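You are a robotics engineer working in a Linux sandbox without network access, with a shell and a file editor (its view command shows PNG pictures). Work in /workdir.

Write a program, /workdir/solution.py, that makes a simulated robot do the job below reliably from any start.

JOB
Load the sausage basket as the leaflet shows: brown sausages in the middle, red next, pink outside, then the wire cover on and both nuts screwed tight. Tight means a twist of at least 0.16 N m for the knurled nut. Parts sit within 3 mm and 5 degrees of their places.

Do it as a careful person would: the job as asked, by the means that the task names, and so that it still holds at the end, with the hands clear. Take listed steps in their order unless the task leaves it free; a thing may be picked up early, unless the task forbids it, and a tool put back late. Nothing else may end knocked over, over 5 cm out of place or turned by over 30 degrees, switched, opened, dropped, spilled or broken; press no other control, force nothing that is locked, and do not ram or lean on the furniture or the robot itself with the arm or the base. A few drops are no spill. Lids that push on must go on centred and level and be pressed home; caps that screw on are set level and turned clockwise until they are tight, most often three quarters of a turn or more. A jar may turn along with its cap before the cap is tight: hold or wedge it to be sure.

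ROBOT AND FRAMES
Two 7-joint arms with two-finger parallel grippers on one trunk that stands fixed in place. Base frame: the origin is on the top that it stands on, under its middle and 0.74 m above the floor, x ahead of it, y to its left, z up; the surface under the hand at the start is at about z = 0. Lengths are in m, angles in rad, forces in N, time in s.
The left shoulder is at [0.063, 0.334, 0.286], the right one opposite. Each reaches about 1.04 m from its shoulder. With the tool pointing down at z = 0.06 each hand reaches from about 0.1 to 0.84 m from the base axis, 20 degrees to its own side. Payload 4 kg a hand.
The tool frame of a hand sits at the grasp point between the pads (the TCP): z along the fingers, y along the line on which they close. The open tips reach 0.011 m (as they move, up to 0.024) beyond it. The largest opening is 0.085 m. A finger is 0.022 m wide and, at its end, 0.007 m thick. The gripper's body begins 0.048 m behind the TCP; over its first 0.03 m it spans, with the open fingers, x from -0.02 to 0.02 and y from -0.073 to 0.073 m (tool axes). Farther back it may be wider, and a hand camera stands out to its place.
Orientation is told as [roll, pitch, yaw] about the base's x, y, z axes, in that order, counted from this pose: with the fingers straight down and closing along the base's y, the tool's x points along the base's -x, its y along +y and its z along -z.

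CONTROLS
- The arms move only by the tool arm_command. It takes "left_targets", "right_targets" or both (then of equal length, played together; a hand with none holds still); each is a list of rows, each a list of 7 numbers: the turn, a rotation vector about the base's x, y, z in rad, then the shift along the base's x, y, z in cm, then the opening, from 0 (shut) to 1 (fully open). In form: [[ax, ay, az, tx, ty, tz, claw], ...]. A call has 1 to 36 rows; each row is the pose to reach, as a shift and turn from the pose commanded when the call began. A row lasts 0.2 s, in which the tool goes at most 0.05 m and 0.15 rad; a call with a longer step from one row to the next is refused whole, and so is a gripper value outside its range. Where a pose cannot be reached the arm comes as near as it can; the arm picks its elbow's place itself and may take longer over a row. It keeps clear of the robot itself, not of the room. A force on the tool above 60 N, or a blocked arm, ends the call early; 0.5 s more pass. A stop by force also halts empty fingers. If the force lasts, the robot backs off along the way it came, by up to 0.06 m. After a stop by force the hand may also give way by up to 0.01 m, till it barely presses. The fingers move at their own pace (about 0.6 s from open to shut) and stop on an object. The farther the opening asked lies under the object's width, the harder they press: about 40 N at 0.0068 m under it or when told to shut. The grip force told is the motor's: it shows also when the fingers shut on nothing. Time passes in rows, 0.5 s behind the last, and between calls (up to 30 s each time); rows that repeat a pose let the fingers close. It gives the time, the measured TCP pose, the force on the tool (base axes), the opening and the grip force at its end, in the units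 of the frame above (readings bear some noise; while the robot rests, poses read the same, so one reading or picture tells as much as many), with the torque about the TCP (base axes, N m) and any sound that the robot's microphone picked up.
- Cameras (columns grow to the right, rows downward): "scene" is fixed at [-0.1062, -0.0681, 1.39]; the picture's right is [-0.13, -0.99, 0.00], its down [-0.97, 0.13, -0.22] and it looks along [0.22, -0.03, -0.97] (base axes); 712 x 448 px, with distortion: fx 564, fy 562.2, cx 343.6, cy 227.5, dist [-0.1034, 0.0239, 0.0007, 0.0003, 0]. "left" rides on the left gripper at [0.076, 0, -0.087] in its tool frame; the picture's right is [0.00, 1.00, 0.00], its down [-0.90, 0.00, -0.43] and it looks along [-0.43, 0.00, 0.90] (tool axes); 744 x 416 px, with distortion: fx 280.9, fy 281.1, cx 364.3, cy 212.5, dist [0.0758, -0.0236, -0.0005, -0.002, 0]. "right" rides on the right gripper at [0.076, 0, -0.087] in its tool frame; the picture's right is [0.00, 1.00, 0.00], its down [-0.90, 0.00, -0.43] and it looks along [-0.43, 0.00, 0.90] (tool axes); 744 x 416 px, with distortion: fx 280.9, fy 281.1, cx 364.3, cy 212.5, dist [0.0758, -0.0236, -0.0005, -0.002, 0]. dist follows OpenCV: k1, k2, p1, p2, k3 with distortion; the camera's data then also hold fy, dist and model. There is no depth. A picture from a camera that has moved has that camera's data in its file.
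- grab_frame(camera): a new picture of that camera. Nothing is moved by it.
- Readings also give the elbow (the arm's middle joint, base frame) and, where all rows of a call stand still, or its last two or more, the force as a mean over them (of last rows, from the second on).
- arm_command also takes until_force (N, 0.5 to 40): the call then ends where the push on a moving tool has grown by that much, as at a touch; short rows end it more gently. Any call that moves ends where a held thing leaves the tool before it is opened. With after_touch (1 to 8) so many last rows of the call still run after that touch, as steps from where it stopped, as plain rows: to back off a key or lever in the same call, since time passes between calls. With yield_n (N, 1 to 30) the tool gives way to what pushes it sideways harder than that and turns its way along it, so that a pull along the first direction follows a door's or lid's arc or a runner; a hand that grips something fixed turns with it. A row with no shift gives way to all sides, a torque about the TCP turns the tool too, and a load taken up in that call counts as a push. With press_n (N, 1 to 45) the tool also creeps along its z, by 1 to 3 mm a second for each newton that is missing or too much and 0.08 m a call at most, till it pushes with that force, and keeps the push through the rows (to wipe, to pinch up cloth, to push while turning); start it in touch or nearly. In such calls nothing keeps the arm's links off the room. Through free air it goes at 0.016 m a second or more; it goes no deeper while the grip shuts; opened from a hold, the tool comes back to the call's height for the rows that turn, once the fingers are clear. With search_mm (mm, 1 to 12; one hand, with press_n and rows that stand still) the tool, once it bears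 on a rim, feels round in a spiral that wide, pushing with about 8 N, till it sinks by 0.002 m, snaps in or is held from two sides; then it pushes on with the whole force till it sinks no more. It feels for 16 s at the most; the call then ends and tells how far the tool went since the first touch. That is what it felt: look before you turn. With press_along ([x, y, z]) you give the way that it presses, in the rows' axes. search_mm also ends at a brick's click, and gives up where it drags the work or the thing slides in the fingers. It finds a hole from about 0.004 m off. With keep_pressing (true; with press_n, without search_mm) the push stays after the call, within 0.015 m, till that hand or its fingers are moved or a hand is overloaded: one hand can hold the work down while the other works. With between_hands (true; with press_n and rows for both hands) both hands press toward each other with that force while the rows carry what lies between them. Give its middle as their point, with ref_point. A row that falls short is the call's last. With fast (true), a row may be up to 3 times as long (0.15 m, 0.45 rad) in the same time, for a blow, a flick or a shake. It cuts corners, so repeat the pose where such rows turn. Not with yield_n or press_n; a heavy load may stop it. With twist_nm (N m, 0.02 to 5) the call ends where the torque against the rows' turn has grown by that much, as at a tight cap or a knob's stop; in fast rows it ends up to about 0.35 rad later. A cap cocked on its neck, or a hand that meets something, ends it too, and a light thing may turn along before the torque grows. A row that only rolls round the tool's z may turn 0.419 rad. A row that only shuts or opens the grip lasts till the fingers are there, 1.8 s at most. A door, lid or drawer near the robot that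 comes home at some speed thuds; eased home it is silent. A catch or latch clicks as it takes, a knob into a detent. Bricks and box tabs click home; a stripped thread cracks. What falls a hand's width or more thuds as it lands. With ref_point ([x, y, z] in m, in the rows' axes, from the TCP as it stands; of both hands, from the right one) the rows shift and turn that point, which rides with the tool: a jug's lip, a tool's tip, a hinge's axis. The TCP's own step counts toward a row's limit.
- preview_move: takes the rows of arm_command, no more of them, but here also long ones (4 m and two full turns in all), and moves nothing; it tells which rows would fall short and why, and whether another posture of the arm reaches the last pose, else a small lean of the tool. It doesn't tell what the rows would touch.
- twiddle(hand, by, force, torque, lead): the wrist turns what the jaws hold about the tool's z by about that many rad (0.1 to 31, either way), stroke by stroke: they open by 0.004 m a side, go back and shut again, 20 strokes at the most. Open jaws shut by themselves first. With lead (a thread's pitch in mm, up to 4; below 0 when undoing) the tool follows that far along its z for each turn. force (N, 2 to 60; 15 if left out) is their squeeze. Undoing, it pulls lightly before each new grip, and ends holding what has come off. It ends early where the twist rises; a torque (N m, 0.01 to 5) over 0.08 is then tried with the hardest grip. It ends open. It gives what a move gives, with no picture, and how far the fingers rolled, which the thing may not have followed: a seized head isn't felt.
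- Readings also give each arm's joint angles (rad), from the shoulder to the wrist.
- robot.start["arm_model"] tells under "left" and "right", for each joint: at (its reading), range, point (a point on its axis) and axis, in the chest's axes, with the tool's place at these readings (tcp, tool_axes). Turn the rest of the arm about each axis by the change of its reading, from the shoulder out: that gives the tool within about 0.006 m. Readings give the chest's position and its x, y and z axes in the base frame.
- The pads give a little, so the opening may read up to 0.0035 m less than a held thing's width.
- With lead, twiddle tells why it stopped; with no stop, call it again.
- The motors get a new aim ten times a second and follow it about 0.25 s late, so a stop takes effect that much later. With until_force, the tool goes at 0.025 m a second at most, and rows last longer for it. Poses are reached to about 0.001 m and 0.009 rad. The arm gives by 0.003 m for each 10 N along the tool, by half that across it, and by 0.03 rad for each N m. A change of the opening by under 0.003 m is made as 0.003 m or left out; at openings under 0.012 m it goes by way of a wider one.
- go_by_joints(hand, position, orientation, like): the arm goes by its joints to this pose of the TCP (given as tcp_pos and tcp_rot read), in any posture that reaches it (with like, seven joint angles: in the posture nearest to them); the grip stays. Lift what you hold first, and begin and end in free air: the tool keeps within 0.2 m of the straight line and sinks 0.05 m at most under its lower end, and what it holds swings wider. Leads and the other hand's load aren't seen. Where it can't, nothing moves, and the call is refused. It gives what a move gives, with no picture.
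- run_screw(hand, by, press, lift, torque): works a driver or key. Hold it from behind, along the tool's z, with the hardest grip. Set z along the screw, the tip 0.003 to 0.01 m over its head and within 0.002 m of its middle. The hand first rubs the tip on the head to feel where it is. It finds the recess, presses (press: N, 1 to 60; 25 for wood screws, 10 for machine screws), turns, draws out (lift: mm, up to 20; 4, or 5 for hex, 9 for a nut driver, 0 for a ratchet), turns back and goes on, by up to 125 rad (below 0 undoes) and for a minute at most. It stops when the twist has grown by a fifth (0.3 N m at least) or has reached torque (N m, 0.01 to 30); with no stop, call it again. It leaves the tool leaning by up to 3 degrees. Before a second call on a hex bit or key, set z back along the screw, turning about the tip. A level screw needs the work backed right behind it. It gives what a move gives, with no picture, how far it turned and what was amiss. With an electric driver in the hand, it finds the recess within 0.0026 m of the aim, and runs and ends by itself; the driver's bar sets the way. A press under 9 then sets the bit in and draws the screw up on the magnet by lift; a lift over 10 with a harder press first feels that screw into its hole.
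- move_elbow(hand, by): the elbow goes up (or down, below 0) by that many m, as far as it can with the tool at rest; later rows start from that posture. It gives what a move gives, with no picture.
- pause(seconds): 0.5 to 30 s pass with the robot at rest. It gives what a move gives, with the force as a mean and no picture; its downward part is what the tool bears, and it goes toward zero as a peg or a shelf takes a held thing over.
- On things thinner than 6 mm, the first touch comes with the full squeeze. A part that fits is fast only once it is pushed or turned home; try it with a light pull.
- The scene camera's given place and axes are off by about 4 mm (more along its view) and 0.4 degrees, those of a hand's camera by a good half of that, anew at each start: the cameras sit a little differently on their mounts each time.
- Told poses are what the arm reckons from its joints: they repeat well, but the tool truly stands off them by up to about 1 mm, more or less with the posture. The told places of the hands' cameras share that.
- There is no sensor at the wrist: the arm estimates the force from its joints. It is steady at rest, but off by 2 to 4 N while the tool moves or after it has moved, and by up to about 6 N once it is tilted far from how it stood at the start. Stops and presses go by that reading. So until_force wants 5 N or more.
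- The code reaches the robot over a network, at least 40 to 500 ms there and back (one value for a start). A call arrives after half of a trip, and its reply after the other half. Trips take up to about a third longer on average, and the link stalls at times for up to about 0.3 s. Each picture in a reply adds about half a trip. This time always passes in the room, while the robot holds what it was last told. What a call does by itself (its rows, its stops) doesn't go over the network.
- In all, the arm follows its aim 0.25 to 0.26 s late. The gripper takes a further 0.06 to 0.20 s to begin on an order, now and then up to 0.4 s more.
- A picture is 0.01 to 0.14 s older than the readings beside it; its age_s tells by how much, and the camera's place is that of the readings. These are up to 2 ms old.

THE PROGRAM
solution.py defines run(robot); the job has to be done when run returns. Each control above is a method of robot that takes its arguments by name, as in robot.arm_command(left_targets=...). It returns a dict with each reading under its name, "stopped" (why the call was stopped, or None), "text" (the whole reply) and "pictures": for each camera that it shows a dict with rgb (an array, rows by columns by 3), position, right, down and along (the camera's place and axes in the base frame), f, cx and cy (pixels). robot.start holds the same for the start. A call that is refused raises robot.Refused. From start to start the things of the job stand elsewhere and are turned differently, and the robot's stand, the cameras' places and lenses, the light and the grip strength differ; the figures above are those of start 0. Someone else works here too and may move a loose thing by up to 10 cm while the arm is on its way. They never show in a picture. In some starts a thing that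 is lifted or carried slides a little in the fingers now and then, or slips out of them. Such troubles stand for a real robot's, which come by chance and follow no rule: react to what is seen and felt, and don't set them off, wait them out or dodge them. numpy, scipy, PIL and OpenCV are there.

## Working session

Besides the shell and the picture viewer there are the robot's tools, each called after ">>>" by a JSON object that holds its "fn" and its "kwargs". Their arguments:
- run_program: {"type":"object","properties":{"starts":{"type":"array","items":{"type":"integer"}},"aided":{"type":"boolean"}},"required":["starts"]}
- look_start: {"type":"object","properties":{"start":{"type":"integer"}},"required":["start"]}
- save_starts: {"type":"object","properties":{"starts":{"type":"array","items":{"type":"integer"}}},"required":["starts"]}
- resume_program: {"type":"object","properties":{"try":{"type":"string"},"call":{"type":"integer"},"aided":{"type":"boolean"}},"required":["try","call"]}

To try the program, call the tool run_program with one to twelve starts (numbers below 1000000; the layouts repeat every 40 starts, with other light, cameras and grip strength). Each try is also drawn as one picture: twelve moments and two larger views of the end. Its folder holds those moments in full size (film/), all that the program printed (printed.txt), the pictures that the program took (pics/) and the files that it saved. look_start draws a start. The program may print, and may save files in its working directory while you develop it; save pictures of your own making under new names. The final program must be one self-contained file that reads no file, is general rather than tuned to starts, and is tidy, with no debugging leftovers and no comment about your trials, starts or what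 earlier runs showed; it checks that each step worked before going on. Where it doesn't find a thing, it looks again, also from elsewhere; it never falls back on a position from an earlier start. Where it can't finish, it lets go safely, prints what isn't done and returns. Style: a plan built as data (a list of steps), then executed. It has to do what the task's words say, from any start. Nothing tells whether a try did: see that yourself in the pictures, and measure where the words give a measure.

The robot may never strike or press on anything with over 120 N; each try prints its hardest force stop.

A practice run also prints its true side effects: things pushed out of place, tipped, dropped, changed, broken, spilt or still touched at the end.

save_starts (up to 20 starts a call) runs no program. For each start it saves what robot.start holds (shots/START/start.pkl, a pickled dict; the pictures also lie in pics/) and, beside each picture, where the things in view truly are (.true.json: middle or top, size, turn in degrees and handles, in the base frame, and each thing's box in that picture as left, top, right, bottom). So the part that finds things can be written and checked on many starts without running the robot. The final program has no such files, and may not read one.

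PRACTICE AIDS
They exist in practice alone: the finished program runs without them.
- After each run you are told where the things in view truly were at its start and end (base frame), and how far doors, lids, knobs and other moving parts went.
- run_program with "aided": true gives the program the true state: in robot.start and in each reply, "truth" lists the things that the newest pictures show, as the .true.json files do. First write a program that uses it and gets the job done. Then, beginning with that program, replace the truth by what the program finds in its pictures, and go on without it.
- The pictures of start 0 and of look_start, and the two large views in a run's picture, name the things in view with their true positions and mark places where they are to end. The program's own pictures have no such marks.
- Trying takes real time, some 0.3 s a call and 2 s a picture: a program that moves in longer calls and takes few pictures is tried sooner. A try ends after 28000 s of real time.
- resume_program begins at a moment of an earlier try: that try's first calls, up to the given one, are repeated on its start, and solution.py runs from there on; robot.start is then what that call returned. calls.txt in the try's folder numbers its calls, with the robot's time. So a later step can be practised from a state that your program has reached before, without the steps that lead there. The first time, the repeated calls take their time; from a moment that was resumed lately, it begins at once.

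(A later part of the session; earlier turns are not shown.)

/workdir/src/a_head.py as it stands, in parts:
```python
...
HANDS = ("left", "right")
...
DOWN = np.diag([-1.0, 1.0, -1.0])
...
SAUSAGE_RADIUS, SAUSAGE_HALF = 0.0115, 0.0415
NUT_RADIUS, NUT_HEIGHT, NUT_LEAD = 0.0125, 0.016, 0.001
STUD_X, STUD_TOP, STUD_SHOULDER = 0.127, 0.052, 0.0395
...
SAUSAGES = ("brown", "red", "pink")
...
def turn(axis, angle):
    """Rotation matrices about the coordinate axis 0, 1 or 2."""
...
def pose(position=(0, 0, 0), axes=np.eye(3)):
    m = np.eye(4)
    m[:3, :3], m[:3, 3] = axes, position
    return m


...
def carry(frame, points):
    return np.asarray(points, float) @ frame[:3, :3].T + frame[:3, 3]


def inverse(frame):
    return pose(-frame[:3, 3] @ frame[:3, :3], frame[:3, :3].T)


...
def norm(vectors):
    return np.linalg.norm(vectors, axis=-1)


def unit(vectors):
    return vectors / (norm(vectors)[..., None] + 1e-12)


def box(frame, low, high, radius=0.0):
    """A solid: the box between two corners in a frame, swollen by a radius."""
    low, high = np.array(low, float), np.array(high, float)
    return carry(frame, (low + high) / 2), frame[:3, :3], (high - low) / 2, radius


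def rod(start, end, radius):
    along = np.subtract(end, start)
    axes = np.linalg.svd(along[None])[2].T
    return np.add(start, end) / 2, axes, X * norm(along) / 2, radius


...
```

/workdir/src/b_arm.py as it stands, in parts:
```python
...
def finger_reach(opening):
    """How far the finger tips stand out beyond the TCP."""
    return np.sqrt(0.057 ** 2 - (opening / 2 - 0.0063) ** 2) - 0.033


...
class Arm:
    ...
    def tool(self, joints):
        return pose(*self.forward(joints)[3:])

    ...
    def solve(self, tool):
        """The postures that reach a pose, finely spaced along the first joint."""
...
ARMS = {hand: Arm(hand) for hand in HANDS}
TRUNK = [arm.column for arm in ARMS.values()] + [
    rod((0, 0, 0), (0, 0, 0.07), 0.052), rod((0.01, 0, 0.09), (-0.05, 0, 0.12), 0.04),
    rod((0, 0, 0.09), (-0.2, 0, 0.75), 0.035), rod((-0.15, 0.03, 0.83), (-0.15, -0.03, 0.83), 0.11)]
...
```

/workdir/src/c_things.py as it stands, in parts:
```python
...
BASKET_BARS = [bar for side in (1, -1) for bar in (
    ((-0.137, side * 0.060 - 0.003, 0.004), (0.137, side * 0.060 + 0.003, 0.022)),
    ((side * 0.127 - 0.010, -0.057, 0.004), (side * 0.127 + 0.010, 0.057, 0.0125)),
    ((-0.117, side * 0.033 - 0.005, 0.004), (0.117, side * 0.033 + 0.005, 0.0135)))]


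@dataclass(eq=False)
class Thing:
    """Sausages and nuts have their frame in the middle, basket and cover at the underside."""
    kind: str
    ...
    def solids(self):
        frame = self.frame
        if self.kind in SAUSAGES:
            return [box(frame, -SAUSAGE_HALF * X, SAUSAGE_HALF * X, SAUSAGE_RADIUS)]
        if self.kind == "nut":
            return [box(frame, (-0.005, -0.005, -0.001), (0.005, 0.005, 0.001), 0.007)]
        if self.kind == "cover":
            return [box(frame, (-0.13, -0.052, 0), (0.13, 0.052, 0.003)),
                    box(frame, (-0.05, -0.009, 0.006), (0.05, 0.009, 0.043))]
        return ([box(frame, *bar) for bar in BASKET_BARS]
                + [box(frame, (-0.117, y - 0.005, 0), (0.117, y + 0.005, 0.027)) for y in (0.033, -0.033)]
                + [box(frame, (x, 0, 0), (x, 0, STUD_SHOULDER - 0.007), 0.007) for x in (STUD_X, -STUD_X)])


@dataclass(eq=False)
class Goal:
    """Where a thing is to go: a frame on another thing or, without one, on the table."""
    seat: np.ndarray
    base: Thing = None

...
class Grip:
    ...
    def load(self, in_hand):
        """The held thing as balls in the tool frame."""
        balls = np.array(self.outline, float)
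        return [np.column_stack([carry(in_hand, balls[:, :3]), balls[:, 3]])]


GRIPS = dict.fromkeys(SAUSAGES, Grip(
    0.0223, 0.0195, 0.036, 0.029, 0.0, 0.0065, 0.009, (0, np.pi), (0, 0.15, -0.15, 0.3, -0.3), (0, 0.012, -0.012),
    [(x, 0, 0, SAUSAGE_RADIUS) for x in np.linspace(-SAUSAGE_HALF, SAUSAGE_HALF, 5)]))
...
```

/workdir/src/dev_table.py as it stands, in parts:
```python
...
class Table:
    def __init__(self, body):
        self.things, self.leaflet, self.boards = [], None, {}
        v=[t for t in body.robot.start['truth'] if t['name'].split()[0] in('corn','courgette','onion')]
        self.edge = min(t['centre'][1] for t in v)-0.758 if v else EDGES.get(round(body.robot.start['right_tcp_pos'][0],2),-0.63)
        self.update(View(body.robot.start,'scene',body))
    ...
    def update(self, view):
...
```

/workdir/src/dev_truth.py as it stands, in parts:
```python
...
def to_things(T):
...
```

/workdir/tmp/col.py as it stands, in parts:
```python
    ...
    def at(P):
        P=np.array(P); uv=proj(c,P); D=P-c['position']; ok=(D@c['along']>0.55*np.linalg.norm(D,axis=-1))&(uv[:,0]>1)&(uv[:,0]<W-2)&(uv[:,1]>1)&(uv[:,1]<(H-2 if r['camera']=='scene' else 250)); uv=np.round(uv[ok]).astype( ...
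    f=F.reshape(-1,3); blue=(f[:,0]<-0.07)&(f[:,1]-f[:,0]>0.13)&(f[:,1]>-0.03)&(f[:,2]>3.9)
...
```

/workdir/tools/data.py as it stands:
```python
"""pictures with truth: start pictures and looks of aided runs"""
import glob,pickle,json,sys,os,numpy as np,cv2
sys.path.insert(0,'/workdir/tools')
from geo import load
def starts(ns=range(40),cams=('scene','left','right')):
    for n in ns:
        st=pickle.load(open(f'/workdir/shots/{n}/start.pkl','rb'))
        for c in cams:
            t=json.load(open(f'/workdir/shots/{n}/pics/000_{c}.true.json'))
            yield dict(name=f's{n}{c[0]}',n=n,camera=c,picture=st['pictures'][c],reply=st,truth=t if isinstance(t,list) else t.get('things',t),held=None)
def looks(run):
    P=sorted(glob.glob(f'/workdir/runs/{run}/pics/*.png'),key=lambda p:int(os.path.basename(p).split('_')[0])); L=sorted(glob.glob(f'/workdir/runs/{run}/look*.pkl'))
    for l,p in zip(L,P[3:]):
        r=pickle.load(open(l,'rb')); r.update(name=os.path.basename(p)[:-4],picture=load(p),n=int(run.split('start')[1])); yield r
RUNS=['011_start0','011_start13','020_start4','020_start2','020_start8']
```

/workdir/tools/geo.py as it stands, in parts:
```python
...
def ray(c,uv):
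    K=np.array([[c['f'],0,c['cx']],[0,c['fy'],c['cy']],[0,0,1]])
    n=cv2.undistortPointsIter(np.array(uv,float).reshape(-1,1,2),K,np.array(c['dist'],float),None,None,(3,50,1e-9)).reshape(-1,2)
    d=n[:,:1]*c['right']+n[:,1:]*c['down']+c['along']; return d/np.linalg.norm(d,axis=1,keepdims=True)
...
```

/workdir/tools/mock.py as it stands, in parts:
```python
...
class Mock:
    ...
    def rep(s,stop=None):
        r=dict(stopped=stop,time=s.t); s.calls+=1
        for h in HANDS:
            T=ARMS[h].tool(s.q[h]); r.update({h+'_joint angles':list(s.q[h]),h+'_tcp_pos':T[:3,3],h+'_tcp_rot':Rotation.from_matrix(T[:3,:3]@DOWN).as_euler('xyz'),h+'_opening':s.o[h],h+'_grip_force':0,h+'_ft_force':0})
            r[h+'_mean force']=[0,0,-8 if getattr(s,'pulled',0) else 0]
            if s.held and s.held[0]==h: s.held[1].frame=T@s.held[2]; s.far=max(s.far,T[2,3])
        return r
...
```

View /workdir/tmp/g.png

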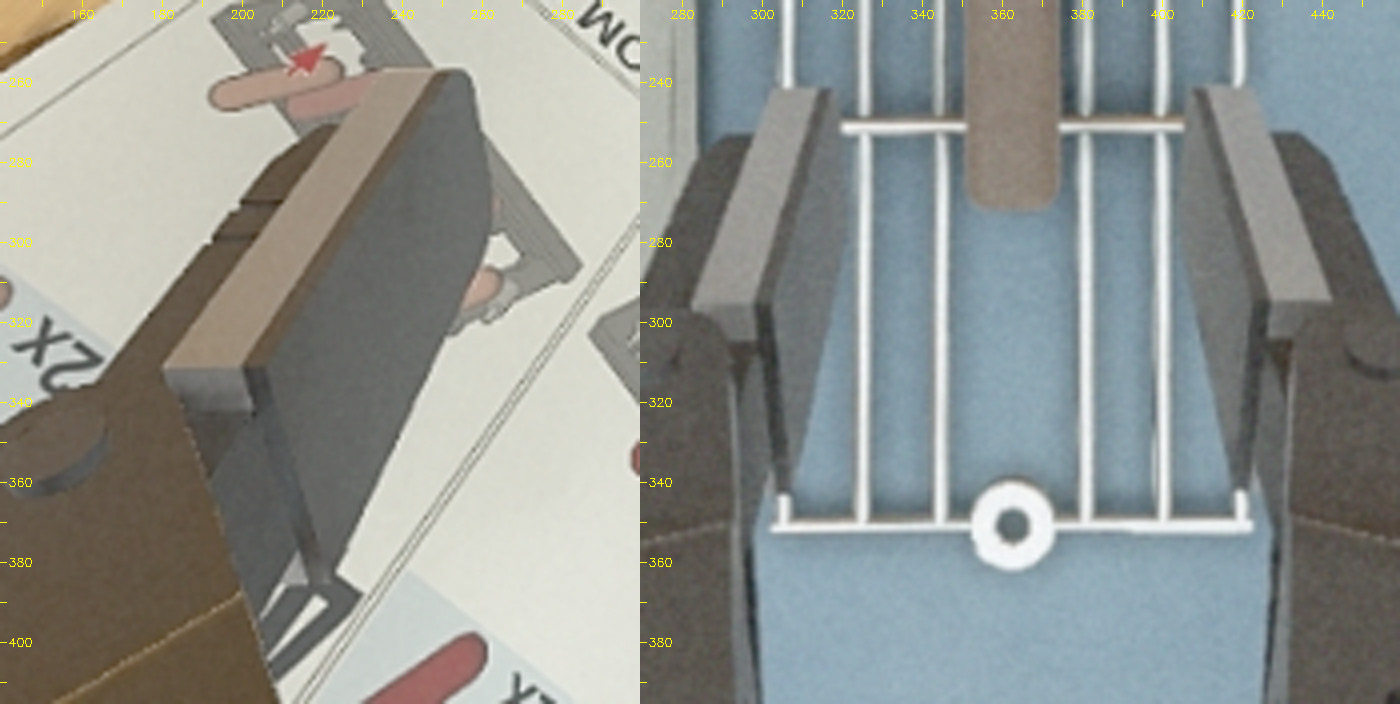

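```bash
cd /workdir && cat > src/d_view.py <<'EOF'


# ---------------------------------------------------------------- pictures

def ramp(values, zero, one):
    return np.clip((values - zero) / (one - zero), 0, 1)


def grid(xs, ys, z):
    return np.stack(np.broadcast_arrays(xs[:, None], ys, z), -1)


def struck(eye, points, solids, margin=0.0, beyond=0.0):
    """Which sight lines to the points, or that much farther, pass through one of the solids."""
    hit = np.zeros(points.shape[:-1], bool)
    lengths = norm(points - eye)
    for centre, axes, half, radius in solids:
        start, way = (eye - centre) @ axes, (points - eye) @ axes / lengths[..., None] + 1e-9
        near = -start / way - (half + radius + margin) / abs(way)
        far = -start / way + (half + radius + margin) / abs(way)
        hit |= np.maximum(near.max(-1), 0) < np.minimum(far.min(-1), lengths + beyond)
    return hit


class Camera:
    """A lens at a place; its frame has x to the picture's right, y down and z along the view."""

    def __init__(self, picture, frame=None):
        axes = np.column_stack([picture[name] for name in ("right", "down", "along")])
        self.frame = pose(picture["position"], axes) if frame is None else frame
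        self.focus, self.centre = np.array([picture["f"], picture["fy"]]), np.array([picture["cx"], picture["cy"]])
        self.lens, self.size = picture["dist"], np.array(picture["rgb"].shape[1::-1])

    @property
    def eye(self):
        return self.frame[:3, 3]

    def project(self, points):
        """Pixels; what lies far outside of the picture gets a pixel outside of it."""
        local = carry(inverse(self.frame), points)
        plane = local[..., :2] / np.maximum(local[..., 2:], 1e-3)
        x, y, square = plane[..., 0], plane[..., 1], (plane ** 2).sum(-1)
        k1, k2, p1, p2, k3 = self.lens
        bent = plane * (1 + square * (k1 + square * (k2 + square * k3)))[..., None]
        bent += np.stack([2 * p1 * x * y + p2 * (square + 2 * x * x), 2 * p2 * x * y + p1 * (square + 2 * y * y)], -1)
        wide = np.sqrt(square) > 1.1 * norm(self.size / 2 / self.focus)
        return np.where(wide[..., None], -99.0, bent * self.focus + self.centre)

    def sees(self, points, blinds, margin=0.0):
        seen = (abs(self.project(points) - self.size / 2) < self.size / 2 - 5).all(-1)
        seen[seen] = ~struck(self.eye, points[seen], blinds, margin)
        return seen


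class View(Camera):
    """A picture, with how much each pixel looks like each material. Colours are judged against the blue table."""

    def __init__(self, picture, frame=None):
        super().__init__(picture, frame)
        self.rgb = cv2.GaussianBlur(picture["rgb"].astype(np.float32), (0, 0), 0.5)
        logs = np.log(self.rgb + 10)
        tones = np.dstack([logs[..., 0] - logs[..., 1], logs[..., 1] - logs[..., 2], logs.mean(-1)])
        ground = grid(np.arange(-0.06, 0.7, 0.01), np.arange(-0.9, 0.6, 0.01), 0.0)
        samples = self.sample(tones, self.project(ground[self.sees(ground, []) & (unit(self.eye - ground)[..., 2] > 0.4)]))
        samples = samples if len(samples) > 100 else tones[::8, ::8].reshape(-1, 3)
        samples = samples[samples[:, 2] > np.percentile(samples[:, 2], 90) - 1.2]
        warmth = samples[:, :2].sum(1)
        table = np.median(samples[warmth < np.percentile(warmth, 10) + 0.08], 0)
        self.tones = tones - table.astype(np.float32) + np.float32([-0.19, -0.11, 0])
        red, yellow, light = np.moveaxis(self.tones, -1, 0)
        blue = ramp(red + yellow, -0.08, -0.22)
        self.materials = {
            "table": blue,
            "meat": ramp(red, 0.02, 0.08) * ramp(yellow - red, 0.25, 0.1),
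            "brass": ramp(yellow - np.maximum(red, 0) / 2, 0.08, 0.22),
            "dark": (1 - blue) * ramp(light, 0.1, -0.2) * ramp(red, 0.15, 0.07),
            "pale": (1 - blue) * ramp(light, -0.3, 0.05) * ramp(red, 0.2, 0.1),
            "any": None}

    @staticmethod
    def sample(image, pixels):
        rows = pixels.astype(np.float32).reshape(-1, pixels.shape[-2], 2)
        values = cv2.remap(image, rows, None, cv2.INTER_LINEAR, borderMode=cv2.BORDER_REPLICATE) if rows.size else image[:0]
        return values.reshape(pixels.shape[:-1] + image.shape[2:])

    def edges(self, material, pixels):
        """Along rows of pixels half a pixel apart: how clearly the material ends at each."""
        slope = norm(np.gradient(self.sample(self.rgb, pixels), axis=1)) * 2
        sharp = (slope / (ndimage.maximum_filter1d(slope, 9, axis=1) + 1e-3)) ** 4
        if self.materials[material] is None:
            return sharp * ramp(slope, 2, 14)
        step = ndimage.correlate1d(self.sample(self.materials[material], pixels), [0.5, 0.5, 0, 0, 0, -0.5, -0.5], axis=1)
        return sharp * ramp(slope, 1, 5) * ramp(ndimage.maximum_filter1d(step, 3, axis=1), 0.1, 0.6)


# ---------------------------------------------------------------- outlines
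# An outline is an array with three vectors for each of its points: place, direction, and the way out of the thing.

def straight(start, end, out, spacing=0.004):
    count = int(norm(np.subtract(end, start)) / spacing) + 2
    places = np.linspace(start, end, 2 * count + 1)[1::2]
    return np.stack(np.broadcast_arrays(places, unit(np.subtract(end, start)), unit(np.array(out, float))), 1)


def circle(centre, radius, axis=Z, count=28):
    first = unit(np.cross(axis, X if abs(axis[0]) < 0.7 else Y))
    angles = np.linspace(0, 2 * np.pi, count, endpoint=False)[:, None]
    out = first * np.cos(angles) + np.cross(axis, first) * np.sin(angles)
    return np.stack([centre + abs(radius) * out, np.cross(axis, out), np.sign(radius) * out], 1)


def rod_outline(eye, start, end, radius, spacing=0.004):
    along = unit(np.subtract(end, start))
    toward = eye - start - along * ((eye - start) @ along)
    lean = min(radius / (norm(toward) + 1e-9), 1)
    outs = [lean * unit(toward) + side * np.sqrt(1 - lean ** 2) * np.cross(along, unit(toward)) for side in (1, -1)]
    return np.vstack([straight(start + radius * out, end + radius * out, out, spacing) for out in outs])


def drum_outline(eye, centre, radius, height, bore):
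    """An upright ring."""
    faces = [centre + side * height / 2 * Z for side in ((1, -1) if eye[2] > centre[2] else (-1, 1))]
    near, far = (circle(face, radius) for face in faces)
    facing = ((eye - near[:, 0]) * near[:, 2]).sum(1) > 0
    sides = rod_outline(eye, *faces, radius) if height > 0.005 and 0 < facing.sum() else near[:0]
    return np.vstack([near[~facing], far[facing], sides, circle(faces[0], -bore, count=10)])


def bar_outline(eye, low, high):
    """The edges of a box between a face that shows and one that does not."""
    corners, parts = np.array([low, high]), []
    shows = [eye < corners[0], eye > corners[1]]
    for along, first, second in itertools.product(range(3), (0, 1), (0, 1)):
        i, j = (along + 1) % 3, (along + 2) % 3
        if shows[first][i] != shows[second][j]:
            ends, out = corners.copy(), np.zeros(3)
            ends[:, i], ends[:, j], out[[i, j]] = corners[first, i], corners[second, j], (first - 0.5, second - 0.5)
            parts.append(straight(*ends, out, 0.005))
    return np.vstack(parts)


def sausage_outline(eye):
    parts = [rod_outline(eye, -SAUSAGE_HALF * X, SAUSAGE_HALF * X, SAUSAGE_RADIUS)]
    for end in (SAUSAGE_HALF * X, -SAUSAGE_HALF * X):
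        lean, toward = SAUSAGE_RADIUS / norm(eye - end), unit(eye - end)
        rim = circle(end + SAUSAGE_RADIUS * lean * toward, SAUSAGE_RADIUS * np.sqrt(1 - lean ** 2), toward)
        parts.append(rim[(rim[:, 0] - end) @ end > 0])
    return np.vstack(parts)


def nut_outline(eye):
    return drum_outline(eye, np.zeros(3), NUT_RADIUS, NUT_HEIGHT, 0.0035)


def cover_outline(eye):
    wires = [rod_outline(eye, np.array(start), np.array(end), WIRE_RADIUS, 0.008) for start, end in COVER_WIRES]
    eyelets = [drum_outline(eye, np.array([x, 0, 0.0015]), 0.0095, 0.003, 0.0036) for x in (STUD_X, -STUD_X)]
    return np.vstack(wires + eyelets)


def basket_outline(eye):
    edges = np.vstack([bar_outline(eye, *bar) for bar in BASKET_BARS])
    beside = edges[:, 0] + 0.001 * edges[:, 2]
    return edges[~struck(eye, beside, Thing("basket", np.eye(4)).solids(), beyond=1.0)]


def leaflet_outline(eye):
    up = turn(1, np.pi / 6) @ Z * 0.3
    return np.vstack([straight(-0.21 * Y, 0.21 * Y, -X - Z, 0.01)]
                     + [straight(y * Y, y * Y + up, y * Y, 0.01) for y in (0.21, -0.21)])


@dataclass
class Match:
    frame: np.ndarray
    share: float = 0.0      # of the outline, in sight
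    agreement: float = 0.0  # of the part in sight, found in the picture
    doubt: float = np.inf   # how far the thing's ends may be off, by the edges that were found
    hope: float = np.inf    # the same if all in sight had been found


def moved(frame, by):
    return frame @ pose(by[:3], Rotation.from_rotvec(by[3:]).as_matrix())


def match(view, outline, material, frame, spread, blinds, reach=0.008):
    """Moves a frame, within the spread of its three shifts and three turns, till its outline lies on the picture's edges."""
    stiffness, total = np.diag(np.asarray(spread, float) ** -2), np.zeros(6)
    for width in (reach, reach / 3, 0.0):
        line = outline(carry(inverse(frame), view.eye))
        seen = view.sees(carry(frame, line[:, 0]), blinds, 0.001)
        if seen.sum() < 12:
            return Match(frame)
        places, along, out = np.moveaxis(line[seen], 1, 0)
        pixels = view.project(carry(frame, places))
        flows = np.stack([view.project(carry(frame, places + 1e-5 * axis)) - pixels for axis in np.eye(3)], -1) / 1e-5
        normals = unit(np.einsum("nij,nj->ni", flows, along) @ [[0, 1], [-1, 0]])
        normals *= np.sign(np.einsum("ni,nij,nj->n", normals, flows, out))[:, None]
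        gains = np.einsum("ni,nij->nj", normals, flows)
        slopes = np.hstack([gains, np.cross(places, gains)])
        first = np.clip(width / 2 * norm(gains), 1.2, 14)
        offsets = np.arange(-int(5 * first.max()) - 4, int(5 * first.max()) + 5) / 2
        edges = view.edges(material, pixels[:, None] + offsets[:, None] * normals[:, None])
        step = np.zeros(6)
        for narrowing in (1, 1, 0.7, 0.7, 0.5, 0.5):
            blur = np.maximum(first * narrowing, 0.9)
            pull = edges * np.exp(-0.5 * ((offsets - (slopes @ step)[:, None]) / blur[:, None]) ** 2)
            targets = pull @ offsets / (pull.sum(1) + 1e-9)
            weights = pull.sum(1) / (pull.sum(1) + 1) / blur ** 2
            step = np.linalg.solve(slopes.T * weights @ slopes + stiffness, slopes.T * weights @ targets - stiffness @ total)
        frame, total = moved(frame, step), total + step
    found = (edges * (abs(offsets - (slopes @ step)[:, None]) <= 1.25)).max(1)
    arms = np.r_[1, 1, 1, 0, 0, abs(line[:, 0, 0]).max()]
    doubts = [(arms * np.sqrt(np.diag(np.linalg.inv(slopes.T * w @ slopes + stiffness))))[[0, 1, 5]].max() for w in (found, 1)]
    return Match(frame, seen.mean(), found.mean(), *doubts)
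EOF
python3 - <<'EOF'
p='/workdir/src/c_things.py'; s=open(p).read()
s=s.replace('''    ((-0.117, side * 0.033 - 0.005, 0.004), (0.117, side * 0.033 + 0.005, 0.0135)))]
''','''    ((-0.117, side * 0.033 - 0.005, 0.004), (0.117, side * 0.033 + 0.005, 0.0135)))]
WIRE_RADIUS = 0.0015
COVER_WIRES = ([((-0.127, y, 0.0015), (0.127, y, 0.0015)) for y in (0.05, 0.033, 0.0155, -0.0155, -0.033, -0.05)]
               + [((x, -0.05, 0.0015), (x, 0.05, 0.0015)) for x in (0.04, -0.04)]
               + [((x, y, 0.0015), (x, 5 * y, 0.0015)) for x in (0.127, -0.127) for y in (0.01, -0.01)])
''')
open(p,'w').write(s)
EOF
cat > tools/lib.py <<'EOF'
import sys,os,time; sys.path.insert(0,'/workdir/tools')
for _f in os.environ.get('SRC','a_head b_arm c_things d_view dev_truth').split(): exec(compile(open(f'/workdir/src/{_f}.py').read(),_f,'exec'))
from data import *
np.set_printoptions(precision=2,suppress=True,linewidth=200)
def tool_of(r,h=None):
    h=h or r['camera']; return pose(r['reply'][h+'_tcp_pos'],Rotation.from_euler('xyz',r['reply'][h+'_tcp_rot']).as_matrix()@DOWN)
def draw(view,im,outline,frame,blinds=(),s=1,org=(0,0),col=(0,255,0)):
    line=outline(carry(inverse(frame),view.eye)); P=carry(frame,line[:,0]); seen=view.sees(P,blinds,0.001); uv=view.project(P)
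    for p,k in zip(uv,seen):
        if p[0]>-50: cv2.circle(im,tuple(np.round(((p-org+0.5)*s-0.5)*16).astype(int).tolist()),14,col if k else (255,0,255),-1,cv2.LINE_AA,4)
def zoom(rgb,x0,y0,w,h,s,g=0.75):
    im=cv2.copyMakeBorder(rgb,300,300,300,300,cv2.BORDER_CONSTANT)[y0+300:y0+h+300,x0+300:x0+w+300]
    return cv2.resize((255*(im/255.)**g).astype(np.uint8),None,fx=s,fy=s,interpolation=cv2.INTER_CUBIC)
def sheet(ims,cols,f='/workdir/tmp/g.png'):
    while len(ims)%cols: ims.append(np.zeros_like(ims[0]))
    cv2.imwrite(f,np.vstack([np.hstack(ims[i:i+cols]) for i in range(0,len(ims),cols)])[...,::-1])
def delta(a,b):
    d=inverse(a)@b; return np.r_[d[:3,3]*1000,np.degrees(Rotation.from_matrix(d[:3,:3]).as_rotvec())]
def resid(view,outline,material,frame,blinds=(),R=4):
    """per point: place, way out, offset of the nearest clear edge in mm, strength"""
    line=outline(carry(inverse(frame),view.eye)); seen=view.sees(carry(frame,line[:,0]),blinds,0.001); places,along,out=np.moveaxis(line[seen],1,0)
    if not seen.any(): return np.zeros((0,3,3)),np.zeros(0),np.zeros(0),np.zeros((0,3)),np.zeros(0,int)
    pixels=view.project(carry(frame,places)); flows=np.stack([view.project(carry(frame,places+1e-5*a))-pixels for a in np.eye(3)],-1)/1e-5
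    n=unit(np.einsum("nij,nj->ni",flows,along)@[[0,1],[-1,0]]); n*=np.sign(np.einsum("ni,nij,nj->n",n,flows,out))[:,None]; g=np.einsum("ni,nij->nj",n,flows)
    o=np.arange(-2*R-6,2*R+7)/2; e=view.edges(material,pixels[:,None]+o[:,None]*n[:,None]); k=(e*np.exp(-.5*(o/R*1.5)**2)).argmax(1); w=e*(abs(o-o[k][:,None])<=1)
    return line[seen],(w@o)/(w.sum(1)+1e-9)/norm(g)*1000,e[np.arange(len(k)),k],unit(g),np.nonzero(seen)[0]
EOF
cat > tmp/fing.py <<'EOF'
exec(open('/workdir/tools/lib.py').read())
def segs(opening,p=dict()):
    tip,half=finger_reach(opening),opening/2; out=[]
    for s in (1,-1):
        a,b=s*half,s*(half+0.007)
        out+=[((-0.011,a,tip-0.006),(-0.011,a,tip-0.034),-X),((0.005,a,tip),(-0.005,a,tip),Z),((0.011,a+s*0.002,tip),(0.011,b,tip),Z),
              ((0.011,a+s*.002,tip-0.0375),(0.011,b,tip-0.0375),-Z),((0.011,b,tip-0.003),(0.011,b,tip-0.035),s*Y),((0.011,a+s*0.0015,tip-0.003),(0.011,a+s*0.0015,tip-0.035),-s*Y)]
    return out
if __name__=='__main__':
  ims=[]
  for r in list(starts(range(3),('left',)))+list(looks('020_start8'))[:3]:
    v=View(r['picture']); T=tool_of(r); o=r['reply'][r['camera']+'_opening']; line=np.vstack([straight(*s,0.001) for s in segs(o)])
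    m=match(v,lambda e:line,'any',T,[.003]*3+[.004]*3,[]); print(r['name'],delta(T,m.frame),m.agreement,delta(T,v.frame))
    im=zoom(r['picture']['rgb'],170,245,110,150,4); draw(v,im,lambda e:line,m.frame,s=4,org=(170,245)); ims.append(im)
  sheet(ims,3)
EOF
python3 tmp/fing.py
```

```text
s0l [-2.45 -1.33  3.42 -0.01 -0.01 -0.05] 0.92671376 [ 74.49  -0.35 -87.33 -20.   -20.04  88.49]
s1l [ 2.   -1.62 -0.54  0.19  0.08 -0.18] 0.47479987 [ 75.9   -1.6  -87.2  -20.06 -20.05  88.34]
s2l [ 0.46 -2.1   0.74  0.16  0.07 -0.01] 0.9269776 [ 76.53  -0.5  -87.55 -19.91 -19.98  88.37]
006_right [ 3.05  0.51 -4.65  0.01  0.15  0.05] 0.93752825 [ 75.3    0.04 -87.19 -19.82 -19.93  88.43]
009_right [ 3.25  0.6  -4.18 -0.08  0.16  0.05] 0.89627415 [ 75.54  -0.04 -86.61 -19.97 -19.9   88.45]
013_right [ 3.12  0.5  -4.66 -0.08 -0.03  0.1 ] 0.95900327 [ 75.56  -0.28 -86.95 -20.07 -19.89  88.43]
```

View /workdir/tmp/g.png

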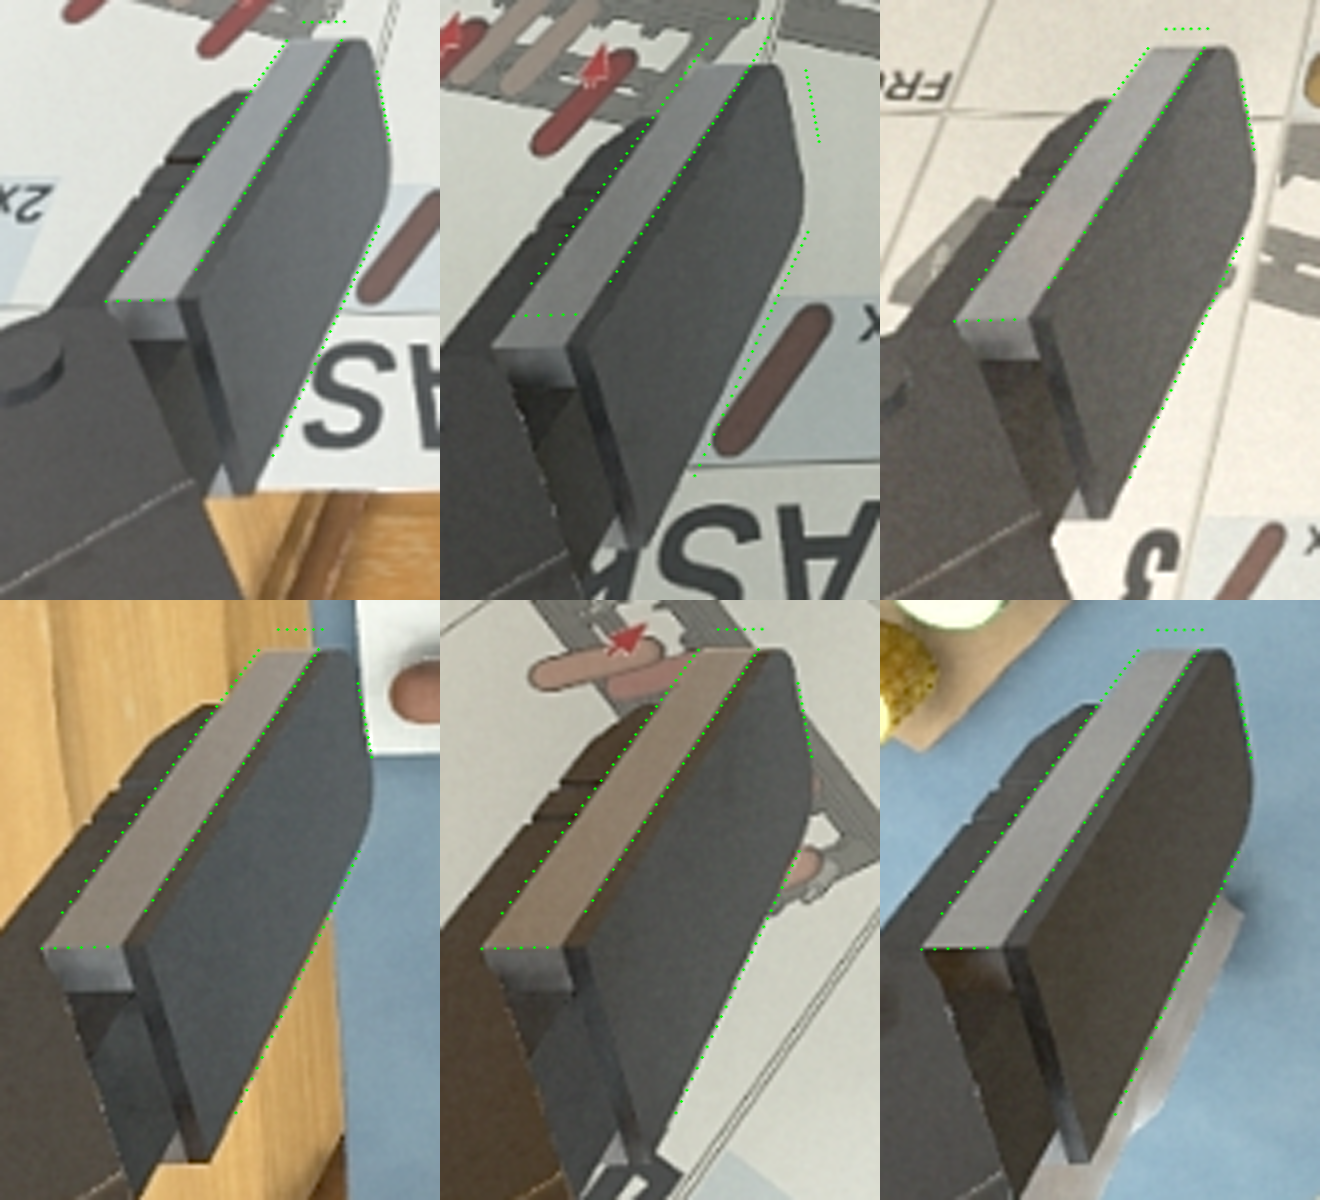

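```bash
cd /workdir && export OMP_NUM_THREADS=1 && cat > tmp/fing.py <<'EOF'
exec(open('/workdir/tools/lib.py').read())
R=list(looks('020_start8')); st=pickle.load(open('shots/8/start.pkl','rb'))
M={h:inverse(tool_of(dict(reply=st),h))@Camera(st['pictures'][h]).frame for h in HANDS}
for r in R[:22]:
    if r['camera']!='scene': print(r['name'],delta(tool_of(r),Camera(r['picture']).frame@inverse(M[r['camera']])),r['picture'].get('age_s'))
def segs(opening):
    tip,half=finger_reach(opening),opening/2; out=[]
    for s in (1,-1):
        a,b=s*half,s*(half+0.007)
        out+=[((-0.011,a,tip-0.006),(-0.011,a,tip-0.034),-X),((0.004,a,tip),(-0.004,a,tip),Z),((0.011,a+s*0.001,tip-.003),(0.011,b-s*.001,tip-.003),Z),
              ((0.011,a+s*.002,tip-0.0375),(0.011,b-s*.001,tip-0.0375),-Z),((0.011,b,tip-0.005),(0.011,b,tip-0.035),s*Y),((0.011,a+s*0.0015,tip-0.005),(0.011,a+s*0.0015,tip-0.035),-s*Y)]
    return out
D=[];RS=[]
for r in starts(range(40),HANDS):
    v=View(r['picture']); T=tool_of(r); o=r['reply'][r['camera']+'_opening']; parts=[straight(*s,0.002) for s in segs(o)]; line=np.vstack(parts); ids=np.concatenate([[i]*len(p) for i,p in enumerate(parts)])
    C=v.frame; loc=inverse(C)@T; L=np.stack([carry(loc,line[:,0]),line[:,1]@loc[:3,:3].T,line[:,2]@loc[:3,:3].T],1)
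    ms=[match(v,lambda e:L,'any',moved(C,np.r_[dx,dy,0,0,0,0]),[.004]*3+[.004]*3,[],0.005) for dx in(0,.003,-.003) for dy in(0,.003,-.003)]
    m=max(ms,key=lambda m:m.agreement); D.append(np.r_[delta(T,m.frame@loc),m.agreement,sum(x.agreement>m.agreement-.03 for x in ms)])
    l,off,e,g,idx=resid(v,lambda e:L,'any',m.frame,R=2); RS.append([np.median(off[ids[idx]==i]) for i in range(12)])
D=np.array(D); print('mean',D.mean(0),'sd',D.std(0),'min',D.min(0),'max',D.max(0),sep='\n'); print(np.median(RS,0),np.std(RS,0),sep='\n')
EOF
python3 tmp/fing.py
```

```text
006_right [-0.22  0.11 -0.42 -0.01  0.05  0.05] 0.039
009_right [-0.08  0.2   0.06 -0.12 -0.02  0.05] 0.024
013_right [-0.16  0.1  -0.36 -0.19 -0.08  0.02] 0.014
015_right [-0.14 -0.01 -0.05 -0.18 -0.08 -0.03] 0.038
024_left [-0.33 -1.37  0.07 -0.2  -0.11 -0.06] 0.017
026_left [-0.18 -1.16  0.34 -0.12 -0.09  0.04] 0.03
037_left [ 0.6  -1.21 -0.99 -0.13 -0.2   0.01] 0.041
039_left [ 0.76 -1.32 -0.68 -0.23 -0.25 -0.06] 0.035
050_left [ 0.89 -0.9  -0.56 -0.15 -0.35 -0.05] 0.041
059_right [-0.36  1.08 -1.16  0.02 -0.11  0.1 ] 0.02
061_right [ 0.21  0.19 -0.46 -0.   -0.22 -0.03] 0.034
071_right [ 0.19  0.15 -0.25 -0.08 -0.18  0.05] 0.028
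073_right [ 0.14  0.06 -0.12 -0.13 -0.18  0.06] 0.028
084_right [-0.2   0.09 -0.43 -0.13 -0.24  0.07] 0.024
091_left [ 0.09 -1.53  0.22 -0.28 -0.09 -0.  ] 0.021
093_left [-0.12 -1.34  0.01 -0.17 -0.18  0.08] 0.041
102_left [ 1.16 -0.97 -0.62 -0.15 -0.25 -0.03] 0.039
104_left [ 1.06 -1.22 -0.73 -0.11 -0.27 -0.04] 0.025
114_left [ 0.81 -1.52 -0.45 -0.15 -0.27  0.03] 0.031
120_right [ 0.08  0.41 -0.31  0.01 -0.16  0.02] 0.028
123_right [ 0.11  0.16 -0.53  0.05 -0.16 -0.02] 0.041
mean
[ 0.1  -0.39 -0.19  0.03 -0.07  0.01  0.97  6.56]
sd
[1.76 1.7  2.54 0.09 0.06 0.1  0.02 1.56]
min
[-3.28 -4.85 -6.4  -0.21 -0.18 -0.18  0.86  2.  ]
max
[5.67 2.95 6.18 0.27 0.09 0.33 1.   9.  ]
[-0.13 -0.04 -0.14 -0.08 -0.17 -0.14 -0.15 -0.05 -0.14 -0.08 -0.19 -0.12]
[0.07 0.08 0.21 0.07 0.04 0.04 0.04 0.09 0.14 0.06 0.02 0.04]
```

```bash
cd /workdir && export OMP_NUM_THREADS=1 && cat >> src/d_view.py <<'EOF'


def pad_outline(opening):
    """The clear edges of both finger pads, in the tool frame."""
    tip, parts = finger_reach(opening), []
    for side in (1, -1):
        for start, end, out in (((-11, 0, -6), (-11, 0, -34), -X), ((4, 0, 0), (-4, 0, 0), Z), ((11, 1, -3), (11, 6, -3), Z),
                                ((11, 2, -37.5), (11, 6, -37.5), -Z), ((11, 7, -5), (11, 7, -35), Y),
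                                ((11, 1.5, -5), (11, 1.5, -35), -Y)):
            ends = (np.array([start, end]) / 1000 + (0, opening / 2, tip)) * (1, side, 1)
            parts.append(straight(*ends, out * (1, side, 1), 0.002))
    return np.vstack(parts)


def finger_blinds(tool, opening):
    """What a hand's own fingers hide from its camera."""
    tip, half, blinds = finger_reach(opening), opening / 2, []
    for side in (1, -1):
        own = tool @ pose((0, side * half, tip), np.diag([1, side, 1]))
        blinds += [box(own, (-0.01, 0.0012, -0.06), (0.01, 0.007, -0.002)), box(own, (-0.007, 0.007, -0.06), (0.007, 0.016, -0.016)),
                   box(own, (-0.014, 0.002, -0.08), (0.014, 0.024, -0.044))]
        knuckle, joint = carry(own, (0, 0.018, -0.046)), carry(tool, (0, side * 0.05, -0.075))
        blinds += [rod(knuckle + x * tool[:3, 0], joint + x * tool[:3, 0], 0.009) for x in (0.006, -0.006)]
    return blinds
EOF
cat >> tools/lib.py <<'EOF'
def calib(n):
    st=pickle.load(open(f'/workdir/shots/{n}/start.pkl','rb')) if n<40 else None; out={}
    for h in HANDS:
        v=View(st['pictures'][h]); T=tool_of(dict(reply=st),h); loc=inverse(v.frame)@T; line=pad_outline(st[h+'_opening'])
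        L=np.stack([carry(loc,line[:,0]),line[:,1]@loc[:3,:3].T,line[:,2]@loc[:3,:3].T],1)
        m=max([match(v,lambda e:L,'any',moved(v.frame,np.r_[dx,dy,0,0,0,0]),[.004]*3+[.004]*3,[],0.005) for dx in(0,.003,-.003) for dy in(0,.003,-.003)],key=lambda m:m.agreement)
        out[h]=(inverse(m.frame@loc)@v.frame,inverse(m.frame)@v.frame)
    return out
EOF
cat > tmp/blind.py <<'EOF'
exec(open('/workdir/tools/lib.py').read())
from geo import ray
R={r['name']:r for r in looks('020_start8')}; M=calib(8); ims=[]
for n in ('006_right','233_left','134_right','271_left'):
    r=R[n]; h=r['camera']; T=tool_of(r); v=View(r['picture'],T@M[h][0]); c=dict(r['picture'],right=v.frame[:3,0],down=v.frame[:3,1],along=v.frame[:3,2])
    uv=np.stack(np.meshgrid(np.arange(744),np.arange(416)),-1).reshape(-1,2); m=struck(v.eye,v.eye+ray(c,uv),finger_blinds(T,r['reply'][h+'_opening']),0.001).reshape(416,744)
    im=(255*(r['picture']['rgb']/255.)**.6).astype(np.uint8); cv2.drawContours(im,cv2.findContours(m.astype(np.uint8),cv2.RETR_LIST,cv2.CHAIN_APPROX_NONE)[0],-1,(0,255,0),1); ims.append(im[216:])
sheet(ims,2)
EOF
python3 tmp/blind.py
```

```text
(no output)
```

View /workdir/tmp/g.png

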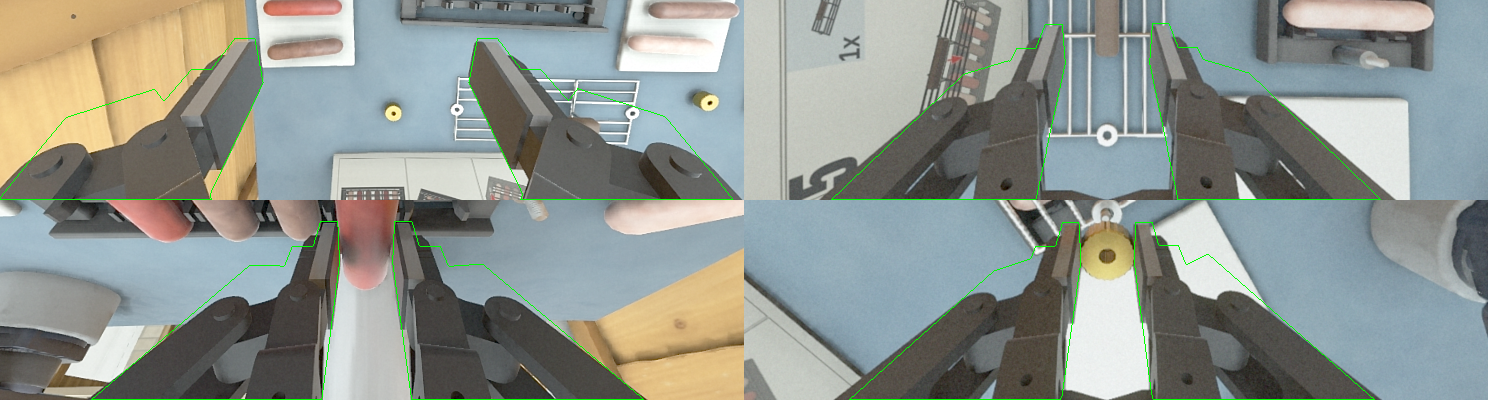

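```bash
cd /workdir && export OMP_NUM_THREADS=1 && python3 - <<'EOF'
p='/workdir/src/d_view.py'; s=open(p).read()
s=s.replace("(0.014, 0.024, -0.044))]","(0.014, 0.02, -0.046))]").replace("(0, 0.018, -0.046))","(0, 0.02, -0.056))")
open(p,'w').write(s)
p='/workdir/src/c_things.py'; s=open(p).read()
s=s.replace('''STUD_SHOULDER - 0.007), 0.007) for x in (STUD_X, -STUD_X)])
''','''STUD_SHOULDER - 0.007), 0.007) for x in (STUD_X, -STUD_X)])

    def blinds(self):
        """The solids that hide what lies behind them."""
        if self.kind != "cover":
            return self.solids()
        return self.solids()[1:] + [box(self.frame, *np.sort(wire, 0), WIRE_RADIUS) for wire in COVER_WIRES]
''')
open(p,'w').write(s)
EOF
cat >> tools/lib.py <<'EOF'
LOOK={'basket':(basket_outline,'dark',[.008,.008,.002,.006,.006,.05]),'cover':(cover_outline,'pale',[.008,.008,.002,.01,.01,.05]),'nut':(nut_outline,'brass',[.008,.008,.002,.01,.01,1e-4])}
LOOK.update(dict.fromkeys(SAUSAGES,(sausage_outline,'meat',[.008,.008,.005,1e-4,.1,.15])))
def scenes(runs=RUNS,which=0):
    for run in runs:
        M=calib(int(run.split('start')[1])%40)
        for r in looks(run):
            h=r['camera']
            if h=='scene': continue
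            T=tool_of(r); v=View(r['picture'],T@M[h][0] if which==0 else Camera(r['picture']).frame@M[h][1])
            bl=finger_blinds(T,r['reply'][h+'_opening'])+TRUNK+[s for a in HANDS for s in ARMS[a].solids(np.array(r['reply'][a+'_joint angles']))[:2 if a==h else 5]]
            things=to_things(r['truth'])[0]
            for t in things:
                t.held=bool(r['held']) and r['held'][1]==t.kind and norm(carry(t.frame,GRIPS[t.kind].middle*Z)-carry(T,0.02*Z))<0.03
                t.bl=bl+[s for u in things if u is not t for s in u.blinds()]+(t.solids()[1:] if t.kind=='cover' else [])
            r['run']=run; yield r,v,T,things
EOF
cat > tmp/ev.py <<'EOF'
exec(open('/workdir/tools/lib.py').read())
from collections import defaultdict
S=defaultdict(list); rnd=np.random.default_rng(0); RES=defaultdict(list); t0=time.time(); n=0
for r,v,T,things in scenes(which=int(sys.argv[1])):
    for t in things:
        o,mat,sp=LOOK[t.kind]; d=norm(t.place-v.eye)
        if d>0.5 or t.tilt>3: continue
        f0=moved(t.frame,np.r_[rnd.normal(0,.002,2),0,0,0,rnd.normal(0,.01)]); m=match(v,o,mat,f0,sp,t.bl); n+=1
        if m.hope>0.002 or m.share<0.3: continue
        k=(t.kind,'held' if t.held else 'near' if d<0.25 else 'far'); e=delta(t.frame,m.frame); S[k].append(np.r_[e,m.agreement,m.doubt*1000,m.share])
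        if abs(e[:3]).max()>4.5 or m.agreement<0.4: print(r['run'],r['name'],k,S[k][-1])
        elif d<0.25: RES[t.kind].append(resid(v,o,mat,m.frame,t.bl))
print((time.time()-t0)/n)
for k in sorted(S):
    a=np.array(S[k]); print(k,len(a),'med',np.median(a[:,:6],0),'sd',1.48*np.median(abs(a-np.median(a,0))[:,:6],0),'agree',np.percentile(a[:,6],[0,10,50]))
pickle.dump(dict(RES),open('tmp/res.pkl','wb'))
EOF
python3 tmp/ev.py 0 | tail -45
```

```text
020_start4 243_right ('nut', 'held') [-8.23  5.27 -6.91 -0.04 -0.18 -0.28  0.37  1.04  0.96]
020_start4 245_right ('nut', 'held') [ 0.53 -0.45 -0.55  0.01  0.01 -0.29  0.37  2.    0.8 ]
020_start2 007_left ('brown', 'far') [-3.01  0.65 -5.27 -0.01 -0.02  0.02  0.98  1.62  1.  ]
020_start2 010_left ('brown', 'far') [-3.18  1.74 -4.92  0.01  0.79 -0.02  1.    0.89  1.  ]
020_start2 016_left ('brown', 'far') [-0.12 -0.25 -6.27 -0.    0.64  0.2   1.    0.84  1.  ]
020_start2 069_left ('nut', 'near') [-1.3   1.94 -6.52  0.27  0.12  0.08  0.6   0.47  1.  ]
020_start2 079_left ('nut', 'held') [ 0.32  4.25 -5.95  0.21  0.01  0.23  0.46  0.46  0.98]
020_start2 094_left ('nut', 'held') [-0.5   2.53 -4.59  0.12  0.13  0.11  0.39  0.59  1.  ]
020_start8 006_right ('brown', 'far') [-1.86 -1.8  -5.48 -0.01  0.8  -0.03  0.98  1.28  1.  ]
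020_start8 013_right ('brown', 'far') [ 1.64 -2.29 -6.57 -0.01 -1.13  0.28  0.94  0.65  1.  ]
020_start8 015_right ('brown', 'far') [ 0.99  0.81 -4.52 -0.01 -0.01 -0.04  1.    1.77  1.  ]
020_start8 024_left ('brown', 'near') [ 4.17  0.05 -7.21 -0.   -2.07 -0.42  0.96  0.84  1.  ]
020_start8 059_right ('brown', 'near') [-4.34  1.02 -7.23 -0.    1.98  0.51  0.99  0.97  1.  ]
020_start8 093_left ('pink', 'near') [ 7.1  -7.39  6.9  -0.13 -0.89 -3.56  0.51  2.16  0.41]
020_start8 134_right ('red', 'near') [ 1.83 -4.52 -3.56  0.02 -1.42  2.69  0.84  1.39  0.51]
020_start8 175_left ('red', 'near') [ 0.28 -0.53  5.5  -0.    2.66  0.65  0.61  0.68  0.93]
020_start8 175_left ('nut', 'far') [ 5.89  3.18  0.26  0.01  0.01 -0.72  0.42  1.84  1.  ]
020_start8 192_right ('nut', 'near') [ 2.98  1.62 -6.71  0.22 -0.17  0.62  0.49  0.48  1.  ]
020_start8 200_right ('nut', 'near') [ 3.01  2.24 -6.74  0.22 -0.18  0.9   0.54  0.43  1.  ]
020_start8 244_left ('pink', 'far') [ 1.7   5.02 18.33  0.   -0.5   0.18  0.55  1.84  0.61]
020_start8 246_left ('pink', 'near') [ 2.74  1.6   5.01  0.    0.56 -0.4   0.45  1.54  0.73]
020_start8 261_left ('nut', 'near') [ 2.96  3.37 -7.02  0.21 -0.15 -0.66  0.57  0.42  1.  ]
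020_start8 269_left ('nut', 'held') [ 2.99  3.15 -6.69  0.1  -0.13  0.44  0.44  0.41  0.96]
020_start8 271_left ('nut', 'held') [ 3.29  2.83 -6.07  0.1  -0.12 -0.04  0.37  0.48  1.  ]
020_start8 281_left ('nut', 'held') [ 3.36  2.61 -5.94  0.15 -0.08  1.06  0.48  0.4   0.92]
020_start8 293_left ('brown', 'far') [-1.28 -5.46 14.79 -0.   -6.94 -2.24  0.7   0.99  0.49]
020_start8 293_left ('nut', 'far') [ 6.6  -7.26  0.62  0.01 -0.01 -0.57  0.95  1.71  0.3 ]
0.018230095496069652
('basket', 'far') 81 med [ 0.84 -0.25 -0.25  0.2  -0.04  0.19] sd [0.92 1.08 0.67 0.32 0.13 0.31] agree [0.59 0.68 0.83]
('basket', 'near') 50 med [ 0.25 -0.02  0.02  0.5  -0.01  0.02] sd [0.82 0.58 0.55 0.2  0.14 0.19] agree [0.71 0.8  0.88]
('brown', 'far') 40 med [-0.6   0.73 -0.98 -0.    0.45  0.19] sd [1.86 1.36 5.27 0.01 1.39 0.49] agree [0.61 0.7  0.93]
('brown', 'held') 8 med [-3.32  0.23 -2.56 -0.    0.2   0.11] sd [0.75 0.4  1.49 0.02 0.73 0.31] agree [0.49 0.53 0.7 ]
('brown', 'near') 114 med [ 0.61 -0.18  0.83 -0.   -0.65  0.12] sd [2.9  1.45 3.09 0.01 2.4  1.07] agree [0.33 0.59 0.8 ]
('cover', 'far') 36 med [ 0.31  0.34  1.94  0.03 -0.12  0.05] sd [0.6  1.01 0.8  0.16 0.63 0.26] agree [0.57 0.68 0.82]
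('cover', 'held') 10 med [-1.07  0.27  1.24  0.16 -0.29 -0.2 ] sd [1.7  0.65 0.58 0.2  0.49 0.34] agree [0.45 0.48 0.69]
('cover', 'near') 20 med [-0.23  0.58  1.34  0.04 -0.37  0.05] sd [1.11 0.56 0.83 0.15 0.24 0.25] agree [0.62 0.72 0.84]
('nut', 'far') 44 med [ 1.16 -0.51 -1.39 -0.01 -0.01  0.18] sd [1.67 1.99 0.63 0.04 0.04 0.51] agree [0.38 0.47 0.54]
('nut', 'held') 16 med [ 0.3   2.54 -4.15  0.01  0.   -0.12] sd [1.25 3.01 2.74 0.05 0.12 0.72] agree [0.34 0.36 0.42]
('nut', 'near') 34 med [ 0.35  0.12 -3.91  0.    0.01 -0.  ] sd [1.62 1.52 1.85 0.09 0.07 0.54] agree [0.43 0.5  0.56]
('pink', 'far') 30 med [-0.01  0.59  0.33 -0.   -0.01  0.18] sd [1.07 1.13 1.63 0.   1.52 0.86] agree [0.43 0.54 0.86]
('pink', 'held') 4 med [ 0.62 -0.24 -1.91 -0.01 -0.47  0.05] sd [2.61 0.12 0.46 0.01 0.62 0.29] agree [0.42 0.43 0.47]
('pink', 'near') 44 med [ 0.25  0.24  0.55  0.   -0.1  -0.34] sd [1.22 0.9  1.13 0.01 2.03 0.69] agree [0.41 0.52 0.88]
('red', 'far') 37 med [-0.58  0.2  -0.18 -0.    0.2   0.03] sd [1.74 0.89 3.11 0.01 0.94 0.49] agree [0.38 0.49 0.71]
('red', 'held') 8 med [ 0.29  0.29 -0.21 -0.   -0.56  0.35] sd [0.68 0.3  1.09 0.   1.21 0.21] agree [0.32 0.41 0.57]
('red', 'near') 64 med [ 0.17 -0.34  0.87  0.   -0.91 -0.02] sd [1.76 1.07 3.35 0.01 1.91 0.81] agree [0.4  0.49 0.63]
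```

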